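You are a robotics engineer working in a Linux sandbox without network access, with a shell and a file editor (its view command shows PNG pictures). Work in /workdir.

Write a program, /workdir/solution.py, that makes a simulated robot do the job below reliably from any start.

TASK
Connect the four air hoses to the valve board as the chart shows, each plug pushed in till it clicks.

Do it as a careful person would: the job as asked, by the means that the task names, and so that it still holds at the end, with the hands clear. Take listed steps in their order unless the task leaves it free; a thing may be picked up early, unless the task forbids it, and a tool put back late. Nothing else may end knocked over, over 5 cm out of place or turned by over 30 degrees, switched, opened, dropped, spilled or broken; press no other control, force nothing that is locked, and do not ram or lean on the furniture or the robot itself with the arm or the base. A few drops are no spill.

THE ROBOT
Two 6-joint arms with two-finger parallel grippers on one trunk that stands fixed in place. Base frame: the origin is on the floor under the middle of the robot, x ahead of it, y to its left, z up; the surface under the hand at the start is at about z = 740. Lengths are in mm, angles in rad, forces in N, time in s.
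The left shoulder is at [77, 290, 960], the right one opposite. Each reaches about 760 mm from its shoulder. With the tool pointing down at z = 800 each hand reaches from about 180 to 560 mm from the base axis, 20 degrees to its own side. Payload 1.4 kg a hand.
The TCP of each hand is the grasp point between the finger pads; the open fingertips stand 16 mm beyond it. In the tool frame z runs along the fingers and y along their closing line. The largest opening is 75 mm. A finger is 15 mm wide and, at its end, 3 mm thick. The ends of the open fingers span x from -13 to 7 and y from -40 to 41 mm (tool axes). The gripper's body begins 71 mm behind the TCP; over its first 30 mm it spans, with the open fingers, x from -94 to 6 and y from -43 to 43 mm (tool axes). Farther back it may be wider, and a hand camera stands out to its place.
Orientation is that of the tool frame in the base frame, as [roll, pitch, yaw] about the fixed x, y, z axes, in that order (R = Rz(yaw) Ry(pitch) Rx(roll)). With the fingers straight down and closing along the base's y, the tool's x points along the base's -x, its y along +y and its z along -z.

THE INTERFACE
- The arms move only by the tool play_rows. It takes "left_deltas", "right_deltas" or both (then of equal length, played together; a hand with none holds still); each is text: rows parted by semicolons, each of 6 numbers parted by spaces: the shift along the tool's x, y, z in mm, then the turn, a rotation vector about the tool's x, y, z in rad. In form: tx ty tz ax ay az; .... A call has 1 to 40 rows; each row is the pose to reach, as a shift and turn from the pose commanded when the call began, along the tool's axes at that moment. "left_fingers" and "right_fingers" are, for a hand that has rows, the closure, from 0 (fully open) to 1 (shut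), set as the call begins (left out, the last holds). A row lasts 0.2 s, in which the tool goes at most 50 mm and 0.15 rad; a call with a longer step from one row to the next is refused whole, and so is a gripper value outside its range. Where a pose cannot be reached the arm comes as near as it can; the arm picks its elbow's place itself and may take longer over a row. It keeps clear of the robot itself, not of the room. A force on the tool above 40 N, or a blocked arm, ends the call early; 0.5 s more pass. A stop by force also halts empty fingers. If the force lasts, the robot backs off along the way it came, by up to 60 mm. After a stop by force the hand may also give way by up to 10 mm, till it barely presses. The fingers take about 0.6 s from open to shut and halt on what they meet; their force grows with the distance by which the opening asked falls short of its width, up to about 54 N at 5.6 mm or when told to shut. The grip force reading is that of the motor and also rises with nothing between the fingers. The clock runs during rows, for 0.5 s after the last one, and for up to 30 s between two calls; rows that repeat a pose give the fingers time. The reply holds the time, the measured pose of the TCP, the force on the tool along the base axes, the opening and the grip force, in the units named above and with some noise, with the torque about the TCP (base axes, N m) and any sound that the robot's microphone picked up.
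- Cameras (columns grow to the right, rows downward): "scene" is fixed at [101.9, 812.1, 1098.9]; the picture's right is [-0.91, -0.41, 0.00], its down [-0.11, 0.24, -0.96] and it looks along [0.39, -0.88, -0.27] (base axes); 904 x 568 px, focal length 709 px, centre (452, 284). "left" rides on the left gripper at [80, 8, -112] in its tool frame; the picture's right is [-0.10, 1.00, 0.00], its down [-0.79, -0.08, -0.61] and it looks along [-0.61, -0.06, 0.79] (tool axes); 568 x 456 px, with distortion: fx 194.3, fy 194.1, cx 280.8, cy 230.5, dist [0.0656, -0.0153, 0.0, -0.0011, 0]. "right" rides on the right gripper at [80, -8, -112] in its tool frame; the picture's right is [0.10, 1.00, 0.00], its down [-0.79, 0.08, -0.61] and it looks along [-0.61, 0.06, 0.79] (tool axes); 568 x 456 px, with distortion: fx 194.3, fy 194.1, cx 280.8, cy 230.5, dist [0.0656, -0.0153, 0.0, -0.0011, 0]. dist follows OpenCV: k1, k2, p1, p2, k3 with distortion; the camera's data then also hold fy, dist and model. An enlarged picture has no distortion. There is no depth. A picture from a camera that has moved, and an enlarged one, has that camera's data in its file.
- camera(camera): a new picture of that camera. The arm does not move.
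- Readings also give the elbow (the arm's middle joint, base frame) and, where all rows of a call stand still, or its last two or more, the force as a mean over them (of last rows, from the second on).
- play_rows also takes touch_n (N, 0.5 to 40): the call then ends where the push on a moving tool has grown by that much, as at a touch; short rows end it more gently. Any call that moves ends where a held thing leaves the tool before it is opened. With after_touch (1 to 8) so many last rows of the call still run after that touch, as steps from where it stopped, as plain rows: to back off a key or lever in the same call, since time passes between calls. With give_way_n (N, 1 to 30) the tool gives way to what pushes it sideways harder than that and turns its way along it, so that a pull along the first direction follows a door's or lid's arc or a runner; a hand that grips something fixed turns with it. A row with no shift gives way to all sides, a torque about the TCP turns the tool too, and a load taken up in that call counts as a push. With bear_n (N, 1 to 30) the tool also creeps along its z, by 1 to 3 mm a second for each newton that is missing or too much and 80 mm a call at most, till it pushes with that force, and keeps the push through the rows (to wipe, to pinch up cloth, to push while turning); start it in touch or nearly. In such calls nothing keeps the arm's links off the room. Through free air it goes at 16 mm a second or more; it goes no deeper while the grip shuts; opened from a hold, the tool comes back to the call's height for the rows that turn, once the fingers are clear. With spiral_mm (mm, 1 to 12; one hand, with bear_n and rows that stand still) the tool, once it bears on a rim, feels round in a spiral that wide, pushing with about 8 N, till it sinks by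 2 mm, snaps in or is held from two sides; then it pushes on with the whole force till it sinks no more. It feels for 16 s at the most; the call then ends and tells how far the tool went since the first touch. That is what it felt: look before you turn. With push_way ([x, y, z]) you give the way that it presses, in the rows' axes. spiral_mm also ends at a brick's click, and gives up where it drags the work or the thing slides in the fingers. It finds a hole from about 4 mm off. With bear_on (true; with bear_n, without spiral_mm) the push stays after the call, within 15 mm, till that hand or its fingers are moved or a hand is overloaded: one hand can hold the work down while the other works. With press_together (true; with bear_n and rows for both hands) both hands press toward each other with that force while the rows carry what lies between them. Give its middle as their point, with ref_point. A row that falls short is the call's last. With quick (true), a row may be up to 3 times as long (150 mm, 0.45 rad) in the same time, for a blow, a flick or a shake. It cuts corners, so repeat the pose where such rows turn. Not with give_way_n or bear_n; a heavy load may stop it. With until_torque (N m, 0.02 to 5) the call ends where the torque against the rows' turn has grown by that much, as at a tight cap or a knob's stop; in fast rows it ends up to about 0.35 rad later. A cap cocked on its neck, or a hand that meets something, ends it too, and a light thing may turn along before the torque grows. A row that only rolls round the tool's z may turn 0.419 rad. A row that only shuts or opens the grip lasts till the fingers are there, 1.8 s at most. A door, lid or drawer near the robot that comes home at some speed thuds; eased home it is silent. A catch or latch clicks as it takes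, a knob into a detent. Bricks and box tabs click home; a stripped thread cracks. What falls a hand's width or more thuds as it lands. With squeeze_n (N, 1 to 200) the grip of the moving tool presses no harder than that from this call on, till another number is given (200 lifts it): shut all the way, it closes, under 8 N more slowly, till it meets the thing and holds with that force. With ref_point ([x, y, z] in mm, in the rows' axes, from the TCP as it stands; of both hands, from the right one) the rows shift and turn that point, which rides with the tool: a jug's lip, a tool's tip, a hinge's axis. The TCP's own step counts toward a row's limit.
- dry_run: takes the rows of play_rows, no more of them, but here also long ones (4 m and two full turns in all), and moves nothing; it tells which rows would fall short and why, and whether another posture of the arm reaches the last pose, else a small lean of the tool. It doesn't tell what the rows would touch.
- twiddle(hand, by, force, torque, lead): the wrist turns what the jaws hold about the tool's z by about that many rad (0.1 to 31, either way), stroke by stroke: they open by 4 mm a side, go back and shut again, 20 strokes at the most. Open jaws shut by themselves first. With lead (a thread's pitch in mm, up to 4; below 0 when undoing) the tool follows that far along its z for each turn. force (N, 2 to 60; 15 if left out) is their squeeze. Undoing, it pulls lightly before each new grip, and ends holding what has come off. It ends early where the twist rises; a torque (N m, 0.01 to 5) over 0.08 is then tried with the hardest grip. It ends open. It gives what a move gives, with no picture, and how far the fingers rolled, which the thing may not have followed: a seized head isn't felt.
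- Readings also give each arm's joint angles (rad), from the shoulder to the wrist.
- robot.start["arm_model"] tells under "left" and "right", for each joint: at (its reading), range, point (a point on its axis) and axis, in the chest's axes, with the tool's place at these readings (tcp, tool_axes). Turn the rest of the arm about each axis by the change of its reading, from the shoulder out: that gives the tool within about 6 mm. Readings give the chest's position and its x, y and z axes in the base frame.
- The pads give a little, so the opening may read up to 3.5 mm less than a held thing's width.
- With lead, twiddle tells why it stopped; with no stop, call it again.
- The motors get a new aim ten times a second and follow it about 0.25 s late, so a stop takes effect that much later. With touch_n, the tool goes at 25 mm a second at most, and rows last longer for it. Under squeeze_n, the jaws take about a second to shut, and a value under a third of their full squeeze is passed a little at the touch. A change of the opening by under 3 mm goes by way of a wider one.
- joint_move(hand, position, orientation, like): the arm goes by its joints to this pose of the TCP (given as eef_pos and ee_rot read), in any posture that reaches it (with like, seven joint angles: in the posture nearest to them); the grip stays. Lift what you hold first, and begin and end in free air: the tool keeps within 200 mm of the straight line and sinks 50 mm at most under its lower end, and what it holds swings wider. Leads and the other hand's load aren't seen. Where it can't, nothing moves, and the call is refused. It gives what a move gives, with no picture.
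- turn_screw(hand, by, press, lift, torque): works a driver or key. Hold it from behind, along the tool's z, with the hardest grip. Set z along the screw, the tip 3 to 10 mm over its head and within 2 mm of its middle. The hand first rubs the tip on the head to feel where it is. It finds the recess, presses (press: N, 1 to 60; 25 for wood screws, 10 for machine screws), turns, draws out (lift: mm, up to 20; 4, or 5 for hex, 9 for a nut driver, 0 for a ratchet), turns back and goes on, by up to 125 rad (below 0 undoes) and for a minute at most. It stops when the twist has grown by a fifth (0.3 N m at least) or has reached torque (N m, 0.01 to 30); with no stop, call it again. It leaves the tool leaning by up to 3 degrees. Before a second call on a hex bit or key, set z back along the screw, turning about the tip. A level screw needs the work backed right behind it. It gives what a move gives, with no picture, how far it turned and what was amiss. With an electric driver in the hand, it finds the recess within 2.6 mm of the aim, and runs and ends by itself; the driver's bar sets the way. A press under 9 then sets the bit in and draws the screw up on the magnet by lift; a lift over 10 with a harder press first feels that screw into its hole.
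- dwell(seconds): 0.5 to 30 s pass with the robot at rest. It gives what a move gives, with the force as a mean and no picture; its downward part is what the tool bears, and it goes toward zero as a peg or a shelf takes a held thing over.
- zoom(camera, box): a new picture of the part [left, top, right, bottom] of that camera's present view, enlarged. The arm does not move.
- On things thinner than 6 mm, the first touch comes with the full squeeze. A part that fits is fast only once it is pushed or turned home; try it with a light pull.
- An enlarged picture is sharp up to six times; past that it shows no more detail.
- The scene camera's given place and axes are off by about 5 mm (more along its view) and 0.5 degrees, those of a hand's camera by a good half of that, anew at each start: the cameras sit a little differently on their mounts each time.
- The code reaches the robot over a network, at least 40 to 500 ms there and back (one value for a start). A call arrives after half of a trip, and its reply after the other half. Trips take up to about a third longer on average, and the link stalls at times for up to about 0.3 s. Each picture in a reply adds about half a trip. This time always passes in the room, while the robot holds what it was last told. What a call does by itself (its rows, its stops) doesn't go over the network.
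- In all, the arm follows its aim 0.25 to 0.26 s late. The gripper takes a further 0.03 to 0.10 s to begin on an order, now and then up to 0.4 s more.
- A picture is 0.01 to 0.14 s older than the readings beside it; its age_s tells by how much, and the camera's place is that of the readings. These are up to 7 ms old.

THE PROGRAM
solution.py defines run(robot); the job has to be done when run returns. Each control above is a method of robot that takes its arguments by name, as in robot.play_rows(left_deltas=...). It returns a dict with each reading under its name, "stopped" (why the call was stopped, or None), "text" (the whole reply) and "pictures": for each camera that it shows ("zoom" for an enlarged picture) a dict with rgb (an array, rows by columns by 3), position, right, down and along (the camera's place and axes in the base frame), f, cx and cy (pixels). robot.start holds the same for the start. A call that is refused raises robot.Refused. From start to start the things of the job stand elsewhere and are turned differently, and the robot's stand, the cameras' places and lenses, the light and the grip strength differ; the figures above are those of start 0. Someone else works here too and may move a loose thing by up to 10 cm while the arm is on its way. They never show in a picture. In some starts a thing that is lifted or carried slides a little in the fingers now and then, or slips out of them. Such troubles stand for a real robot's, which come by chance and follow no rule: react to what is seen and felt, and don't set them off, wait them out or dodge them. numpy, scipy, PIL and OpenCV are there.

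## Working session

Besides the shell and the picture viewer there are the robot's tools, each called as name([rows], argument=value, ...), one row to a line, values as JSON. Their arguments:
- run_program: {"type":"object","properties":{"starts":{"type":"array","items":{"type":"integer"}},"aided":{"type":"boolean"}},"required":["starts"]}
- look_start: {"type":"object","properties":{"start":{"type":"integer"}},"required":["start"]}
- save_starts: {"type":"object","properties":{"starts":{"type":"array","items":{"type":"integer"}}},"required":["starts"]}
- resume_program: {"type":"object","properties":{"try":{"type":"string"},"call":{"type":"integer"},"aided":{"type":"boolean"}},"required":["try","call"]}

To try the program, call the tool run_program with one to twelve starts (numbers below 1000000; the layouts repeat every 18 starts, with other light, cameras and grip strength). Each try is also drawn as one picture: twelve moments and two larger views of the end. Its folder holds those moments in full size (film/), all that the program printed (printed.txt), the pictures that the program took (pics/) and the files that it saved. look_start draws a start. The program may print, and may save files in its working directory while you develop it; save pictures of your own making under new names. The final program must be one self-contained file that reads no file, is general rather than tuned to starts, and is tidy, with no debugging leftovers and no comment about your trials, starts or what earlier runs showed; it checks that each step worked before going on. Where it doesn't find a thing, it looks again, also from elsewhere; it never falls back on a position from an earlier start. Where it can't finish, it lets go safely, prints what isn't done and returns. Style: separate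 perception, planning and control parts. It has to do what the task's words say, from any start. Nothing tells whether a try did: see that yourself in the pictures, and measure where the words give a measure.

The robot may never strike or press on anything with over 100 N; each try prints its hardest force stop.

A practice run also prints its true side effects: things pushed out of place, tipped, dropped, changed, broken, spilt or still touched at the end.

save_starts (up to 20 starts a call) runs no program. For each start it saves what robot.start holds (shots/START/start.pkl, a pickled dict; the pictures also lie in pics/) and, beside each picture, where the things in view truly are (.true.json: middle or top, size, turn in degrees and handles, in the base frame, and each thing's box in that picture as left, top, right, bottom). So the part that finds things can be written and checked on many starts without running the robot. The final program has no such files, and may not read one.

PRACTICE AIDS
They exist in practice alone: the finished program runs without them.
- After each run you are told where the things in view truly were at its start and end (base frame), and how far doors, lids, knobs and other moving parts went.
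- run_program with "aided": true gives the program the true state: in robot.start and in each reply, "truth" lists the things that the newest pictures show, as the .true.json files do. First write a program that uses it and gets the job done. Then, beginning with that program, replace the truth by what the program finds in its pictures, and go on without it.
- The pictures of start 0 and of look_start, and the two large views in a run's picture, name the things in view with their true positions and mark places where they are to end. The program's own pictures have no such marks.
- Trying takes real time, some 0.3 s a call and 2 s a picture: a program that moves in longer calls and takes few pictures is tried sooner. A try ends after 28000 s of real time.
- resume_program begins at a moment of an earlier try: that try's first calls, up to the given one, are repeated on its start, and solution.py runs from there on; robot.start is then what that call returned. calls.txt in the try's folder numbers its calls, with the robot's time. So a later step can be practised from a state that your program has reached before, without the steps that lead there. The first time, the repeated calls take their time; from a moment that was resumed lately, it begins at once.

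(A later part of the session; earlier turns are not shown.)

```bash
cd /workdir/dev; ls -la; wc -l *.py; cat build.sh; cat a_head.py b_view.py
```

```text
total 324
drwxr-xr-x 2 agent agent  4096 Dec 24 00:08 .
drwxr-xr-x 9 agent agent  4096 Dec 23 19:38 ..
-rw-r--r-- 1 agent agent  5780 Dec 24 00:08 a_head.py
-rw-r--r-- 1 agent agent  2829 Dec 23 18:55 b_view.py
-rw-r--r-- 1 agent agent  2037 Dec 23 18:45 base.py
-rwxr-xr-x 1 agent agent   346 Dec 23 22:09 build.sh
-rw-r--r-- 1 agent agent  9888 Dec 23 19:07 c_board.py
-rw-r--r-- 1 agent agent  2993 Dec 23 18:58 ctl0.py
-rw-r--r-- 1 agent agent  7842 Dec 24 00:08 d2_sense.py
-rw-r--r-- 1 agent agent  8869 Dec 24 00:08 d_plug.py
-rw-r--r-- 1 agent agent   713 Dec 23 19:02 dbg.py
-rw-r--r-- 1 agent agent  1153 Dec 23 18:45 e1.py
-rw-r--r-- 1 agent agent   988 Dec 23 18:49 e2.py
-rw-r--r-- 1 agent agent  1574 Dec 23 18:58 e3.py
-rw-r--r-- 1 agent agent  7070 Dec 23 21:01 e_arm.py
-rw-r--r-- 1 agent agent   788 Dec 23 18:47 fit1.py
-rw-r--r-- 1 agent agent   772 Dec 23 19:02 fit2.py
-rw-r--r-- 1 agent agent 15791 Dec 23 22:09 g_plan.py
-rw-r--r-- 1 agent agent  1347 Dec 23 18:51 geo1.py
-rw-r--r-- 1 agent agent  1460 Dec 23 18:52 geo2.py
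-rw-r--r-- 1 agent agent  1302 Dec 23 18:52 geo3.py
-rw-r--r-- 1 agent agent   973 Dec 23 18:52 geo4.py
-rw-r--r-- 1 agent agent  1495 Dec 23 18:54 glyph.py
-rw-r--r-- 1 agent agent  8869 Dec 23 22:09 h_arm.py
-rw-r--r-- 1 agent agent  6423 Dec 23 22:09 i_ins.py
-rw-r--r-- 1 agent agent 10370 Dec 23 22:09 i_job.py
-rw-r--r-- 1 agent agent   985 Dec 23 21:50 lay.py
-rw-r--r-- 1 agent agent  2513 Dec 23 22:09 ld.py
-rw-r--r-- 1 agent agent   848 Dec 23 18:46 mont.py
-rw-r--r-- 1 agent agent  3123 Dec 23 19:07 p1.py
-rw-r--r-- 1 agent agent   522 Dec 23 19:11 p2.py
-rw-r--r-- 1 agent agent  3588 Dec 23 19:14 p3.py
-rw-r--r-- 1 agent agent   509 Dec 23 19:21 p4.py
-rw-r--r-- 1 agent agent   727 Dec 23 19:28 p5.py
-rw-r--r-- 1 agent agent  1528 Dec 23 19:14 pc.py
-rw-r--r-- 1 agent agent  1413 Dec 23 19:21 pr.py
-rw-r--r-- 1 agent agent  1141 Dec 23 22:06 r2.py
-rw-r--r-- 1 agent agent  1460 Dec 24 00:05 r3.py
-rw-r--r-- 1 agent agent   988 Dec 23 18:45 reach.py
-rw-r--r-- 1 agent agent   910 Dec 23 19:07 rec.py
-rw-r--r-- 1 agent agent   488 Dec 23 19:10 show.py
-rw-r--r-- 1 agent agent  3811 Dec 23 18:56 t_ba.py
-rw-r--r-- 1 agent agent  1742 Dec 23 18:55 t_board.py
-rw-r--r-- 1 agent agent  2092 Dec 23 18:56 t_cal.py
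-rw-r--r-- 1 agent agent  1090 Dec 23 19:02 t_plug.py
-rw-r--r-- 1 agent agent   818 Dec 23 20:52 tr.py
-rw-r--r-- 1 agent agent   908 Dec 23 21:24 v1.py
-rw-r--r-- 1 agent agent  4710 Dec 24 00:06 v10.py
-rw-r--r-- 1 agent agent  2702 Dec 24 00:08 v11.py
-rw-r--r-- 1 agent agent   776 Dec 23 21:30 v2.py
-rw-r--r-- 1 agent agent  1286 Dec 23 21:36 v3.py
-rw-r--r-- 1 agent agent   511 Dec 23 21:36 v4.py
-rw-r--r-- 1 agent agent  2429 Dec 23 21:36 v5.py
-rw-r--r-- 1 agent agent  1051 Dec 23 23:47 v6.py
-rw-r--r-- 1 agent agent  4557 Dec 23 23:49 v7.py
-rw-r--r-- 1 agent agent  1310 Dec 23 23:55 v8.py
-rw-r--r-- 1 agent agent  1910 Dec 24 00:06 v9.py
-rw-r--r-- 1 agent agent  1325 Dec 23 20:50 x1.py
-rw-r--r-- 1 agent agent  2538 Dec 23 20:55 x2.py
-rw-r--r-- 1 agent agent  1980 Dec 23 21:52 x3.py
-rw-r--r-- 1 agent agent  1502 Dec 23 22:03 x4.py
-rw-r--r-- 1 agent agent  1218 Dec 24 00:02 x5.py
-rw-r--r-- 1 agent agent  3012 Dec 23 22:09 z_dbg.py
-rw-r--r-- 1 agent agent  1496 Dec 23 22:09 z_res.py
   150 a_head.py
    77 b_view.py
    43 base.py
   203 c_board.py
    51 ctl0.py
   148 d2_sense.py
   170 d_plug.py
    12 dbg.py
    23 e1.py
    15 e2.py
    29 e3.py
   141 e_arm.py
    17 fit1.py
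    13 fit2.py
   291 g_plan.py
    21 geo1.py
    30 geo2.py
    24 geo3.py
    15 geo4.py
    28 glyph.py
   183 h_arm.py
   138 i_ins.py
   212 i_job.py
    16 lay.py
    37 ld.py
    21 mont.py
    46 p1.py
    11 p2.py
    57 p3.py
     9 p4.py
    11 p5.py
    23 pc.py
    18 pr.py
    17 r2.py
    20 r3.py
    23 reach.py
    17 rec.py
    11 show.py
    67 t_ba.py
    28 t_board.py
    32 t_cal.py
    21 t_plug.py
    14 tr.py
    13 v1.py
    59 v10.py
    40 v11.py
    11 v2.py
    18 v3.py
     8 v4.py
    33 v5.py
    15 v6.py
    65 v7.py
    17 v8.py
    26 v9.py
    21 x1.py
    35 x2.py
    29 x3.py
    22 x4.py
    21 x5.py
    51 z_dbg.py
    23 z_res.py
  3040 total
#!/bin/bash
cd /workdir/dev
M="a_head.py b_view.py c_board.py d_plug.py d2_sense.py e_arm.py g_plan.py h_arm.py i_ins.py i_job.py"
if [ "$1" = final ]; then cat $M | grep -v '^ *DBG(' > ../solution.py; else cat $M z_dbg.py $@ > ../solution.py; fi
python3 -m pyflakes ../solution.py 2>/dev/null | grep -v DBG; python3 -m py_compile ../solution.py
"""Connect the four air hoses to the valve board as its chart shows.

Everything is worked out in the board's frame: the origin lies on the table under the middle of the row of
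ports, x points into the board, y to the left and z up.  Lengths are in mm, angles in rad, forces in N.
"""
import contextlib
import functools
import itertools
from dataclasses import dataclass, field, replace

import cv2
import numpy as np
from scipy import ndimage
from scipy.optimize import least_squares
from scipy.spatial.transform import Rotation

# ======================================================================================================
# The parts and the hand
# ======================================================================================================
HANDS = ("left", "right")
COLOURS = ("red", "yellow", "green", "blue")
BIT = {colour: 1 << index for index, colour in enumerate(COLOURS)}
TABLE_Z = 740.0

PORT_NAMES = ("C1", "C2", "1A", "1B", "2A", "2B", "L1", "L2")
PORT_Y = np.array([196.0, 144.0, 75.0, 25.0, -25.0, -75.0, -144.0, -196.0])
PORT_Z = 45.0
RING_RADII = (5.0, 9.9)
PLATE_FRONT, PLATE_TOP, PLATE_HALF = -4.0, 8.0, 216.0
BLOCK_TOP = 84.0
BLOCK_SPANS = ((-212.0, -180.0), (-160.0, -128.0), (-98.0, 98.0), (128.0, 160.0), (180.0, 212.0))

# The lettering over the ports: pen strokes of each sign, and for each port the two signs' left ends,
# their base line over the port and their size.
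STROKES = {
    "1": ([(1.1, 10), (5, 12.2), (5, 1)], [(1, 1), (8.3, 1)]),
    "2": ([(1.4, 9.9), (2.5, 11.5), (4.9, 12.1), (7.1, 11.5), (8.1, 9.6), (7, 7.4), (2.5, 3.4), (1.2, 1), (8.4, 1)],),
    "A": ([(1.4, 1), (6.4, 12), (11.5, 1)], [(3.2, 4.1), (9.6, 4.1)]),
    "B": ([(8, 6.8), (10.6, 5.2), (10.7, 2.5), (8.2, 1), (1.3, 1), (1.3, 12), (7.8, 12), (10, 11), (10.1, 9), (8, 6.9),
           (1.3, 6.8)],),
    "C": ([(11.2, 9.9), (9.4, 11.6), (6.6, 12.1), (3.6, 11.3), (1.8, 9), (1.3, 6.5), (1.8, 4), (3.6, 1.7), (6.6, 0.9),
           (9.4, 1.4), (11.3, 3.4)],),
    "L": ([(1.4, 12), (1.4, 1), (9.2, 1)],),
}
LETTERING = ((-11.9, 2.4, 20.6, 1.0), (-11.9, 2.2, 20.6, 1.0), (-11.7, -1.2, 20.7, 1.0), (-11.6, -0.6, 20.6, 1.0),
             (-11.9, -1.2, 20.6, 1.0), (-12.0, -0.5, 20.5, 1.0), (-10.9, 1.6, 20.1, 1.07), (-10.7, 1.0, 20.1, 1.07))
LABEL_RISE, LABEL_FRONT = 27.0, -0.25

# A plug along its own x, from the middle of its coloured body.
BODY_HALF, NUT_END, PIN_END, COLLAR_END = 10.85, 18.3, 31.3, -19.5
HEX_FLAT, HEX_CORNER = 7.25, 8.37
PIN_TIP, SEATED_DEPTH = np.array([PIN_END, 0, 0]), 12.5

# A hose: from plug to plug when straight; from a port to the other plug when drawn out, and when it begins to
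# push that plug away; how far a narrow loop stands out from the board.
HOSE_RADIUS = 2.75
HOSE_LENGTH, HOSE_SPAN, HOSE_SLACK, LOOP_REACH = 340.0, 290.0, 240.0, 165.0

# The hand in the tool's frame: for each depth along the fingers, how far a finger reaches along -x and how thick it is.
FINGER_DEPTHS = (-71.0, -54.0, -40.0, -16.0, 0.0, 16.0)
FINGER_FRONTS = (-94.0, -75.0, -48.0, -27.0, -15.0, -4.0)
FINGER_THICKNESS = (29.0, 22.0, 16.0, 6.6, 4.5, 2.5)
FINGER_TIP = np.array([7.0, 0.0, 16.0])
CAMERA_MIDDLE, CAMERA_HALF = np.array([86.0, 0.0, -120.0]), np.array([15.0, 22.0, 15.0])
FULL_GAP = 75.0
STAND_FRONT, STAND_TOP = 203.0, 872.0  # base frame: the camera's middle keeps before or above the robot's own stand


# ======================================================================================================
# Geometry
# ======================================================================================================
def turn(vector):
    return cv2.Rodrigues(np.asarray(vector, float))[0]


def turn_of(matrix):
    return Rotation.from_matrix(matrix).as_rotvec()


def apply(matrix, vector):
    return (matrix @ vector[..., None])[..., 0]


def unit(vector):
    return vector / np.linalg.norm(vector)


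def wrap(angle):
    return (angle + np.pi) % (2 * np.pi) - np.pi


@dataclass
class Pose:
    """A rigid frame, or a row of them: its origin p and its axes, the columns of R."""
    p: np.ndarray
    R: np.ndarray

    def __matmul__(self, other):
        return Pose(self.p + apply(self.R, other.p), self.R @ other.R)

    def __call__(self, points):
        return np.asarray(points, float) @ np.swapaxes(self.R, -1, -2) + self.p

    def __getitem__(self, index):
        return Pose(self.p[index], self.R[index])

    def inverse(self):
        back = np.swapaxes(self.R, -1, -2)
        return Pose(-apply(back, self.p), back)

    def moved(self, shift):
        return Pose(self.p + shift, self.R)

    def changed(self, step):
        """Shifted by step[:3] and turned about its origin by step[3:], both along the outer axes."""
        return Pose(self.p + step[:3], turn(step[3:]) @ self.R)

    def step_to(self, other):
        return np.concatenate([other.p - self.p, turn_of(other.R @ np.swapaxes(self.R, -1, -2))], -1)

    @property
    def heading(self):
        return np.arctan2(self.R[..., 1, 0], self.R[..., 0, 0])

    def levelled(self):
        return flat_pose(*self.p, self.heading)


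def stack(poses):
    return Pose(np.array([pose.p for pose in poses]), np.array([pose.R for pose in poses]))


def flat_pose(x, y, z, heading):
    return Pose(np.array([x, y, z], float), turn([0, 0, heading]))


def port_point(port):
    return np.array([0.0, PORT_Y[port], PORT_Z])


def plug_at_port(port, depth):
    """A plug in line with a port, its pin's tip `depth` beyond the mouth."""
    return flat_pose(depth - PIN_END, PORT_Y[port], PORT_Z, 0)


def tool_pose(point, heading, lean):
    """Fingers down with the camera behind them, their tips swung forward, towards `heading`, by `lean`."""
    return Pose(np.array(point, float), turn([0, 0, heading]) @ turn([0, np.pi - lean, 0]))


# ======================================================================================================
# Perception: pictures
# ======================================================================================================
@dataclass
class View:
    """A picture without distortion and the pose of its camera (x right, y down, z ahead)."""
    rgb: np.ndarray
    camera: Pose
    f: float
    centre: np.ndarray

    def seen_from(self, camera):
        return View(self.rgb, camera, self.f, self.centre)

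    def pixels(self, points):
        local = (np.asarray(points, float) - self.camera.p) @ self.camera.R
        depth = np.where(local[..., 2:] > 1.0, local[..., 2:], 1e-3)
        return local[..., :2] / depth * self.f + self.centre

    def rays(self, pixels):
        flat = (np.asarray(pixels, float) - self.centre) / self.f
        return np.concatenate([flat, np.ones_like(flat[..., :1])], -1) @ self.camera.R.T

    def on_plane(self, pixels, axis, level):
        rays = self.rays(pixels)
        return self.camera.p + rays * ((level - self.camera.p[axis]) / rays[..., axis:axis + 1])

    def shows(self, pixels, margin=1.0):
        size = np.array(self.rgb.shape[1::-1]) - 1
        return ((pixels >= margin) & (pixels <= size - margin)).all(-1)


def sample(image, pixels, outside=0.0):
    pixels = np.clip(pixels, -1e4, 1e4).astype(np.float32)
    return cv2.remap(image, pixels[..., 0], pixels[..., 1], cv2.INTER_LINEAR, borderValue=(outside,) * 4)


def goldness(rgb):
    rgb = rgb.astype(np.float32)
    return (0.5 * (rgb[..., 0] + rgb[..., 1]) - rgb[..., 2]) / (rgb.sum(-1) + 30)


def brightness(rgb):
    return np.log(rgb.astype(np.float32).mean(-1) + 20)


def peak_offset(before, at, after):
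    """Where, between three samples, the parabola through them has its top."""
    bend = np.minimum(before - 2 * at + after, -1e-9)
    return np.clip(0.5 * (before - after) / bend, -1, 1)


def fit(residuals, start, prior_mean, prior_weight, steps, scale=1.5, rounds=8):
    """Robust Gauss-Newton with a Gaussian prior; `residuals` are in standard deviations.

    Returns the solution, its information matrix and its residuals.
    """
    x = np.array(start, float)
    for _ in range(rounds):
        r = residuals(x)
        jacobian = np.stack([(residuals(x + step) - r) / step.sum() for step in np.diag(steps)], 1)
        weighted = jacobian.T / (1 + (r / scale) ** 2)
        information = weighted @ jacobian + prior_weight
        change = -np.linalg.solve(information, weighted @ r + prior_weight @ (x - prior_mean))
        x += change
        if np.all(np.abs(change) < steps):
            break
    return x, information, residuals(x)


def prior(*sigmas):
    return np.diag(1 / np.square(np.hstack(sigmas)))


POSE_STEPS = np.array([1e-2, 1e-2, 1e-2, 1e-4, 1e-4, 1e-4])
```

```bash
cd /workdir/dev; cat c_board.py d_plug.py
```

```text
# ======================================================================================================
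# Perception: the camera's pose from the board
# ======================================================================================================
@dataclass
class Mark:
    """A flat pattern on the board's face."""
    port: int
    ring: bool
    point: np.ndarray
    pattern: np.ndarray


MARK_SCALE = 2.5


def draw_mark(width, height, paint):
    fine = 8
    canvas = np.zeros((int(height * MARK_SCALE) * fine, int(width * MARK_SCALE) * fine), np.uint8)
    scale = MARK_SCALE * fine

    def place(points):
        return np.rint(np.array(points) * [scale, -scale] + (np.array(canvas.shape[::-1]) - 1) / 2).astype(np.int32)

    paint(canvas, place, scale)
    small = cv2.resize(canvas, None, fx=1 / fine, fy=1 / fine, interpolation=cv2.INTER_AREA)
    return cv2.GaussianBlur(small.astype(np.float32) / 255, (0, 0), 0.9)


def board_marks():
    def ring(canvas, place, scale):
        across, up = np.meshgrid(*(np.arange(n) - (n - 1) / 2 for n in canvas.shape[::-1]))
        radius = np.hypot(across, up) / scale
        canvas[(radius > RING_RADII[0]) & (radius < RING_RADII[1])] = 255

    def label(port):
        def paint(canvas, place, scale):
            *lefts, base, size = LETTERING[port]
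            canvas[:] = 255
            for sign, left in zip(PORT_NAMES[port], lefts):
                lines = [place(np.array(line) * size + [left, base - LABEL_RISE]) for line in STROKES[sign]]
                cv2.polylines(canvas, lines, False, 0, int(2.4 * size * scale))
        return paint

    marks = []
    for port, y in enumerate(PORT_Y):
        marks.append(Mark(port, True, np.array([0, y, PORT_Z]), draw_mark(25, 25, ring)))
        marks.append(Mark(port, False, np.array([LABEL_FRONT, y, PORT_Z + LABEL_RISE]), draw_mark(28, 17, label(port))))
    return marks


MARKS = board_marks()


def face_grid(point, shape, margin):
    """Points of the board's face around `point`, as a picture of `shape` with `margin` more pixels all round."""
    down, across = (np.arange(-margin, n + margin) - (n - 1) / 2 for n in shape)
    y, z = np.meshgrid(point[1] - across / MARK_SCALE, point[2] - down / MARK_SCALE)
    return np.stack([np.full_like(y, point[0]), y, z], -1)


def mark_scores(view, layers, mark, reach):
    """How well the mark matches when shifted over the face by up to `reach`; None if it is out of the picture."""
    margin = int(reach * MARK_SCALE)
    pixels = view.pixels(face_grid(mark.point, mark.pattern.shape, margin))
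    shown = view.shows(pixels)
    if not (shown[margin:-margin, margin:-margin].all() if reach < 6 else shown.mean() > 0.3):
        return None
    layer = layers[mark.ring]
    patch = sample(layer, pixels, float(layer.mean()))
    patch += np.resize(np.float32([0.004, -0.004, 0.0]), patch.shape)
    return cv2.matchTemplate(patch, mark.pattern, cv2.TM_CCOEFF_NORMED)


def best_shift(scores):
    """The best score and its shift on the face, as a vector of the board's frame."""
    row, column = np.unravel_index(scores[1:-1, 1:-1].argmax(), np.array(scores.shape) - 2)
    around = scores[row:row + 3, column:column + 3]
    middle = (scores.shape[0] - 3) / 2
    shift = np.array([0, middle - column - peak_offset(*around[1]), middle - row - peak_offset(*around[:, 1])])
    return (around[1, 1] if around[1, 1] >= around.max() else 0.0), shift / MARK_SCALE


def match_marks(view, layers, marks, reach, least):
    found = []
    for mark in marks:
        scores = mark_scores(view, layers, mark, reach)
        if scores is not None:
            score, shift = best_shift(scores)
            if score > least:
                found.append((mark, view.pixels(mark.point + shift)))
    return found


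def match_edges(view, light, reach):
    """Points of the dark plate's foot and of the blocks' feet, with the pixels where these edges are seen."""
    along = np.arange(-206.0, 207.0, 8.0)
    on_block = [y for y in along if any(low + 5 < y < high - 5 for low, high in BLOCK_SPANS)]
    points = np.array([(PLATE_FRONT, y, -0.5) for y in along] + [(0.0, y, PLATE_TOP) for y in on_block])
    sign = np.r_[-np.ones(len(along)), np.ones(len(on_block))]
    rise = np.arange(-reach - 1, reach + 1.01, 0.25)
    pixels = view.pixels(points[:, None] + rise[:, None] * [0, 0, 1])
    profile = ndimage.gaussian_filter1d(np.exp(sample(light, pixels)), 1.5, axis=1)
    slope = (profile[:, 2:] - profile[:, :-2]) * sign[:, None]
    rows, top = np.arange(len(points)), slope[:, 1:-1].argmax(1) + 1
    bright, dark = (profile[rows, np.clip(top + 1 + side * 6 * sign.astype(int), 0, len(rise) - 1)] for side in (1, -1))
    good = view.shows(pixels).all(1) & (bright > 1.5 * dark) & (top > 2) & (top < len(rise) - 5)
    seen = rise[top + 1] + 0.25 * peak_offset(slope[rows, top - 1], slope[rows, top], slope[rows, top + 1])
    return points[good], view.pixels(points + seen[:, None] * [0, 0, 1])[good]


def solve_camera(view, guess, spread, found, edges=None):
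    """The camera pose that explains the matches best, held loosely to `guess`."""
    points, pixels = np.array([mark.point for mark, _ in found]), np.array([pixel for _, pixel in found])
    noise = 0.15 + 0.1 * view.f / np.linalg.norm(points - view.camera.p, axis=1, keepdims=True)

    def residuals(step):
        trial = view.seen_from(guess.changed(step))
        errors = ((trial.pixels(points) - pixels) / noise).ravel()
        if edges is None or not len(edges[0]):
            return errors
        rays = trial.rays(edges[1])
        height = trial.camera.p[2] + rays[:, 2] * (edges[0][:, 0] - trial.camera.p[0]) / rays[:, 0]
        return np.r_[errors, (height - edges[0][:, 2]) / 0.6]

    weight = prior([spread[0]] * 3, [spread[1]] * 3)
    step = fit(residuals, guess.step_to(view.camera), np.zeros(6), weight, POSE_STEPS, 12.0, 4)[0]
    step, information, errors = fit(residuals, step, np.zeros(6), weight, POSE_STEPS)
    agree = np.abs(errors[:2 * len(found)]).reshape(-1, 2).max(1) < 4
    return view.seen_from(guess.changed(step)), information - weight, [f for f, ok in zip(found, agree) if ok]


@dataclass
class Fix:
    """A view whose camera was placed by the board's marks."""
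    view: View
    information: np.ndarray
    marks: list


def track_board(view, spread=(8.0, 0.04), plugged=(), reach=24.0):
    """Correct a view's camera pose, which is good to about `spread`, by the board; None if too little shows."""
    layers = {True: goldness(view.rgb), False: brightness(view.rgb)}
    marks = [mark for mark in MARKS if not (mark.ring and mark.port in plugged)]
    guess = view.camera
    maps = [scores for scores in (mark_scores(view, layers, mark, reach) for mark in marks) if scores is not None]
    if len(maps) < 3:
        return None
    votes = sum(cv2.blur(cv2.dilate(np.clip(scores - 0.45, 0, 1), np.ones((9, 9))), (7, 7)) for scores in maps)
    view = view.seen_from(guess.moved(-best_shift(votes)[1]))
    for window, least, with_edges in ((5.5, 0.68, False), (4.0, 0.68, True), (2.0, 0.75, True)):
        found = match_marks(view, layers, marks, window, least)
        if len(found) < 3:
            return None
        edges = match_edges(view, layers[False], window) if with_edges else None
        view, information, found = solve_camera(view, guess, spread, found, edges)
    ports = {mark.port for mark, _ in found}
    if len(found) < 3 or len(ports) < 2 or sum(not mark.ring for mark, _ in found) < 2:
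        return None
    return Fix(view, information, found)


def ring_pixels(rgb):
    """The middles of all golden rings in a picture."""
    gold = cv2.GaussianBlur(goldness(rgb), (0, 0), 0.7)
    middles = []
    for level in np.arange(0.06, 0.26, 0.02):
        outlines, tree = cv2.findContours((gold > level).astype(np.uint8), cv2.RETR_CCOMP, cv2.CHAIN_APPROX_NONE)
        for outline, (_, _, child, parent) in zip(outlines, [] if tree is None else tree[0]):
            if parent >= 0 or child < 0 or len(outline) < 24:
                continue
            middle, (short, long), _ = cv2.fitEllipse(outline)
            oval = abs(cv2.contourArea(outline) / (np.pi * short * long / 4 + 1e-9) - 1) < 0.06 and short > 0.4 * long
            if oval and all(np.hypot(*np.subtract(middle, other)) > 6 for other in middles):
                middles.append(middle)
    return np.array(middles).reshape(-1, 2)


def find_board(view):
    """Place a camera by the board from nothing but its height over the table and its rough tilt."""
    pixels = ring_pixels(view.rgb)
    pixels = pixels[view.rays(pixels)[:, 2] < -0.05]
    spots = view.on_plane(pixels, 2, PORT_Z) @ [1, 1j, 0]
    guesses = []
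    for (i, j), (a, b) in itertools.product(itertools.permutations(range(len(spots)), 2),
                                            itertools.combinations(range(len(PORT_Y)), 2)):
        scale = (spots[i] - spots[j]) / (1j * (PORT_Y[a] - PORT_Y[b]))
        if b - a < 3 or not 0.65 < abs(scale) < 1.6 or abs(np.angle(scale)) > 1.0:
            continue
        origin = spots[i] - scale * 1j * PORT_Y[a]
        gaps = np.abs((origin + scale * 1j * PORT_Y)[:, None] - spots) / abs(scale)
        hits = gaps.min(1) < 10
        if hits.sum() >= 4:
            guesses.append((gaps.min(1)[hits].mean() / 10 - hits.sum(), origin, scale, hits, gaps.argmin(1)))
    for _, origin, scale, hits, nearest in sorted(guesses, key=lambda guess: guess[0])[:6]:
        camera = flat_pose(origin.real, origin.imag, 0, np.angle(scale)).inverse() @ view.camera
        found = [(MARKS[2 * port], pixels[nearest[port]]) for port in np.flatnonzero(hits)]
        rough = solve_camera(view.seen_from(camera), camera, (40.0, 0.05), found)[0]
        fix = track_board(rough, (20.0, 0.08), reach=8.0)
        if fix is not None and len(fix.marks) >= 9:
            return fix
    return None


# ======================================================================================================
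# Perception: plugs and hoses
# ======================================================================================================
def table_tint(view):
    """The table's colour in this picture, scaled to a mean of one."""
    x, y = np.meshgrid(np.arange(-190.0, -30.0, 4.0), np.arange(-220.0, 220.0, 4.0))
    pixels = view.pixels(np.stack([x, y, np.zeros_like(x)], -1))
    colours = sample(view.rgb, pixels)[view.shows(pixels)].astype(float)
    tint = np.median(colours[colours.sum(1) >= np.median(colours.sum(1))], axis=0)
    return tint / tint.mean()


class Colours:
    """How strongly each pixel shows each hose colour, with the table taken as grey."""

    def __init__(self, rgb, tint):
        balanced = cv2.GaussianBlur(rgb.astype(np.float32), (0, 0), 0.7) / tint.astype(np.float32)
        r, g, b = np.moveaxis(balanced, -1, 0)
        self.light = balanced.mean(-1)
        self.strength = {"red": r - np.maximum(g, b), "green": g - np.maximum(r, b), "blue": b - r,
                         "yellow": np.minimum(r, g) - b}
        top = balanced.max(-1) + 12
        self.black = top < 12 + 0.3 * np.percentile(self.light, 80)
        self.mask = {"red": self.strength["red"] > 0.38 * top,
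                     "green": (self.strength["green"] > 0.14 * top) & (g - r > 0.3 * top),
                     "blue": (self.strength["blue"] > 0.38 * top) & (b > 1.1 * g),
                     "yellow": (self.strength["yellow"] > 0.33 * top) & (r > 0.95 * g)}


@dataclass
class Sight:
    """A picture, its colours, and its pixels per mm at the point that was looked at."""
    view: View
    colours: Colours
    scale: float

    def hose_bits(self):
        """For each pixel, one bit for each hose colour that shows within about a millimetre."""
        room = np.ones((2 * int(1.2 * self.scale + 0.5) + 1,) * 2, np.uint8)
        return sum(cv2.dilate(self.colours.mask[colour].astype(np.uint8), room) * BIT[colour] for colour in COLOURS)


@dataclass
class Plug:
    """A plug; its x runs from the middle of its coloured body towards its pin."""
    colour: str
    pose: Pose
    quality: float = 1.0
    radius, height = HEX_CORNER, HEX_FLAT


@dataclass
class Stretch:
    """A short, straight piece of a hose that lies on the table; its x runs along it."""
    colour: str
    pose: Pose
    radius = height = HOSE_RADIUS


def distance(part, other):
    return np.linalg.norm(part.pose.p - other.pose.p)


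HEXAGON = HEX_CORNER * np.array([[0, np.cos(a), np.sin(a)] for a in np.radians(np.arange(0, 360, 60))])
FACE_NORMALS = (HEXAGON + np.roll(HEXAGON, -1, 0)) / (2 * HEX_FLAT)
PLUG_CORNERS = np.concatenate([HEXAGON + [x, 0, 0] for x in (-BODY_HALF, BODY_HALF, NUT_END)])
BLURS = (0.85, 0.7, 0.55, 0.42, 0.3, 0.22, 0.17, 0.15, 0.14)


def edge_support(view, layers, plugs):
    """How well a picture bears out each of the poses, by the edges of the body and the nut and by the colour.

    `layers` are the picture's colourfulness and its brightness.
    """
    count = len(plugs.p)
    back_turn = np.swapaxes(plugs.R, 1, 2)
    corners = view.pixels(plugs.p[:, None] + PLUG_CORNERS @ back_turn).reshape(count, 3, 6, 2)
    eye = apply(back_turn, view.camera.p - plugs.p)
    sides, back, front = (np.clip(12 * beyond / np.linalg.norm(eye, axis=1, keepdims=True), 0, 1) for beyond in
                          (eye @ FACE_NORMALS.T - HEX_FLAT, -eye[:, :1] - BODY_HALF, eye[:, :1] - NUT_END))
    weights = np.stack([np.maximum(sides, back), sides, 0.6 * np.maximum(sides, front),
                        0.6 * np.maximum(sides, np.roll(sides, 1, 1))], 1)
    starts = np.concatenate([corners, corners[:, :1]], 1)
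    ways = np.concatenate([np.roll(corners, -1, 2), corners[:, 1:2]], 1) - starts
    pixels = starts[..., None, :] + ways[..., None, :] * np.linspace(0.12, 0.88, 5)[:, None]
    ways = (ways / (np.linalg.norm(ways, axis=-1, keepdims=True) + 1e-9))[..., None, None, :]
    slopes = sample(layers[..., 1:], pixels.reshape(count, -1, 2)).reshape(count, 4, 6, 5, 2, 2)
    along = np.linalg.norm((slopes * ways).sum(-1), axis=-1)
    across = np.linalg.norm(slopes[..., 0] * ways[..., 1] - slopes[..., 1] * ways[..., 0], axis=-1)
    edges = np.clip(across - along, 0, None)
    edges = (edges / (edges + 0.03)).mean(-1) - 0.25

    rear, fore, nut = np.moveaxis(pixels[:, :3, :, 2], 1, 0)
    outward, forward = 0.2 * (rear - rear.mean(1, keepdims=True)), 0.5 * (nut - fore)
    inside, outside, behind, ahead = (sample(layers[..., 0], spots) for spots in
                                      (rear - outward, rear + outward, fore - forward, fore + forward))
    regions = (inside - outside * (1 - sides)) * back + (behind - ahead) * sides
    return (((edges * weights).sum((1, 2)) + 0.6 * regions.sum(1)) /
            (0.6 * weights.sum((1, 2)) + 0.6 * (back + sides).sum(1) + 1e-9))


def edge_layers(colours, colour, blur):
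    """Where a picture has the colour, and the slopes of that colour and of the brightness along its rows and columns."""
    light = colours.light + 12
    layers = [cv2.GaussianBlur(layer, (0, 0), blur) for layer in
              (np.clip(colours.strength[colour] / light, -0.1, 0.8), 0.5 * np.log(light))]
    slopes = [blur * np.gradient(layer, axis=axis) for layer in layers for axis in (1, 0)]
    return np.dstack([np.clip(layers[0] / 0.3, 0, 1), *slopes])


def search_plug(sight, colour, guess, spread, tries=2500):
    """The plug's pose that a picture bears out best, within `spread` along and about the axes of `guess`.

    A swarm of poses is bred round after round, against ever less blurred edges.
    """
    def posed(steps):
        return guess @ Pose(steps[:, :3], Rotation.from_euler("xyz", steps[:, 3:]).as_matrix())

    chance, spread = np.random.default_rng(0), np.array(spread)
    steps = spread * chance.uniform(-1, 1, (4 * tries, 6))
    for blur, keep in zip(BLURS, np.geomspace(tries / 8, 10, len(BLURS)).astype(int)):
        support = edge_support(sight.view, edge_layers(sight.colours, colour, max(blur * sight.scale, 0.6)), posed(steps))
        order = np.argsort(0.016 * np.log1p(10 * (steps / spread) ** 2).sum(1) - support)[:keep]
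        best, quality = steps[order], support[order[0]]
        a, b, c = best[chance.integers(keep, size=(3, tries))]
        steps = a + chance.random((tries, 1)) * (b - c) + 0.025 * blur * spread * chance.standard_normal((tries, 6))
        steps = np.concatenate([best, np.clip(steps, -1.2 * spread, 1.2 * spread)])
    return Plug(colour, posed(best)[0], quality)


def plug_likeness(view, mask, plugs):
    """How well the coloured pixels fit each of the poses: body and collar coloured, nut and flanks not."""
    body = np.array([(x, y, 0) for x in (-7, 0, 7) for y in (-5, 0, 5)])
    collar = np.array([(-15, 0, 0), (-18, 0, 0), (-22, 0, 0), (-26, 0, 0)])
    nut = np.array([(19, -4, 0), (19, 4, 0), (24, 0, 0), (29, 0, 0)])
    flanks = np.array([(x, side * y, 0) for x, y in ((-21, 7), (-25, 7), (-4, 14), (5, 14)) for side in (-1, 1)])
    points = np.concatenate([body, collar, nut, flanks])
    weights = np.concatenate([np.full(len(part), weight / len(part)) for part, weight in
                              ((body, 0.5), (collar, 0.5), (nut, -0.5), (flanks, -0.6))])
    pixels = view.pixels(np.array([plug(points) for plug in plugs]))
    return sample(mask.astype(np.float32), pixels) @ weights


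def table_grid(low, high, step, z):
    x, y = np.meshgrid(np.arange(low[0], high[0], step), np.arange(low[1], high[1], step), indexing="ij")
    return np.stack([x, y, np.full_like(x, z)], -1)


TABLE_CORNERS = ((-255.0, -298.0), (40.0, 440.0))


def lying_plugs(sight, colour):
    """The plugs of a colour that one picture shows lying on the table."""
    view, mask, grid = sight.view, sight.colours.mask[colour], table_grid(*TABLE_CORNERS, 1.0, HEX_FLAT)
    depth = cv2.distanceTransform(sample(mask.astype(np.uint8), view.pixels(grid)), cv2.DIST_L2, 5)
    blobs, count = ndimage.label(depth > 5.0)
    for blob in range(1, count + 1):
        spots = grid[blobs == blob]
        middle = spots.mean(0)
        if len(spots) > 900 or (middle[0] > PLATE_FRONT and middle[1] < PLATE_HALF):
            continue
        tries = [flat_pose(*(middle + [dx, dy, 0]), heading) for dx in (-3, 0, 3) for dy in (-3, 0, 3)
                 for heading in np.radians(np.arange(0, 360, 7.5))]
        likeness = plug_likeness(view, mask, tries)
        if likeness.max() > 0.5:
            plug = search_plug(sight, colour, tries[likeness.argmax()], (5.0, 4.0, 1.0, 0.1, 0.05, 0.25), 300)
            likeness = plug_likeness(view, mask, [plug.pose])[0]
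            if plug.quality > 0.25 and likeness > 0.5:
                yield replace(plug, quality=plug.quality * likeness)
```

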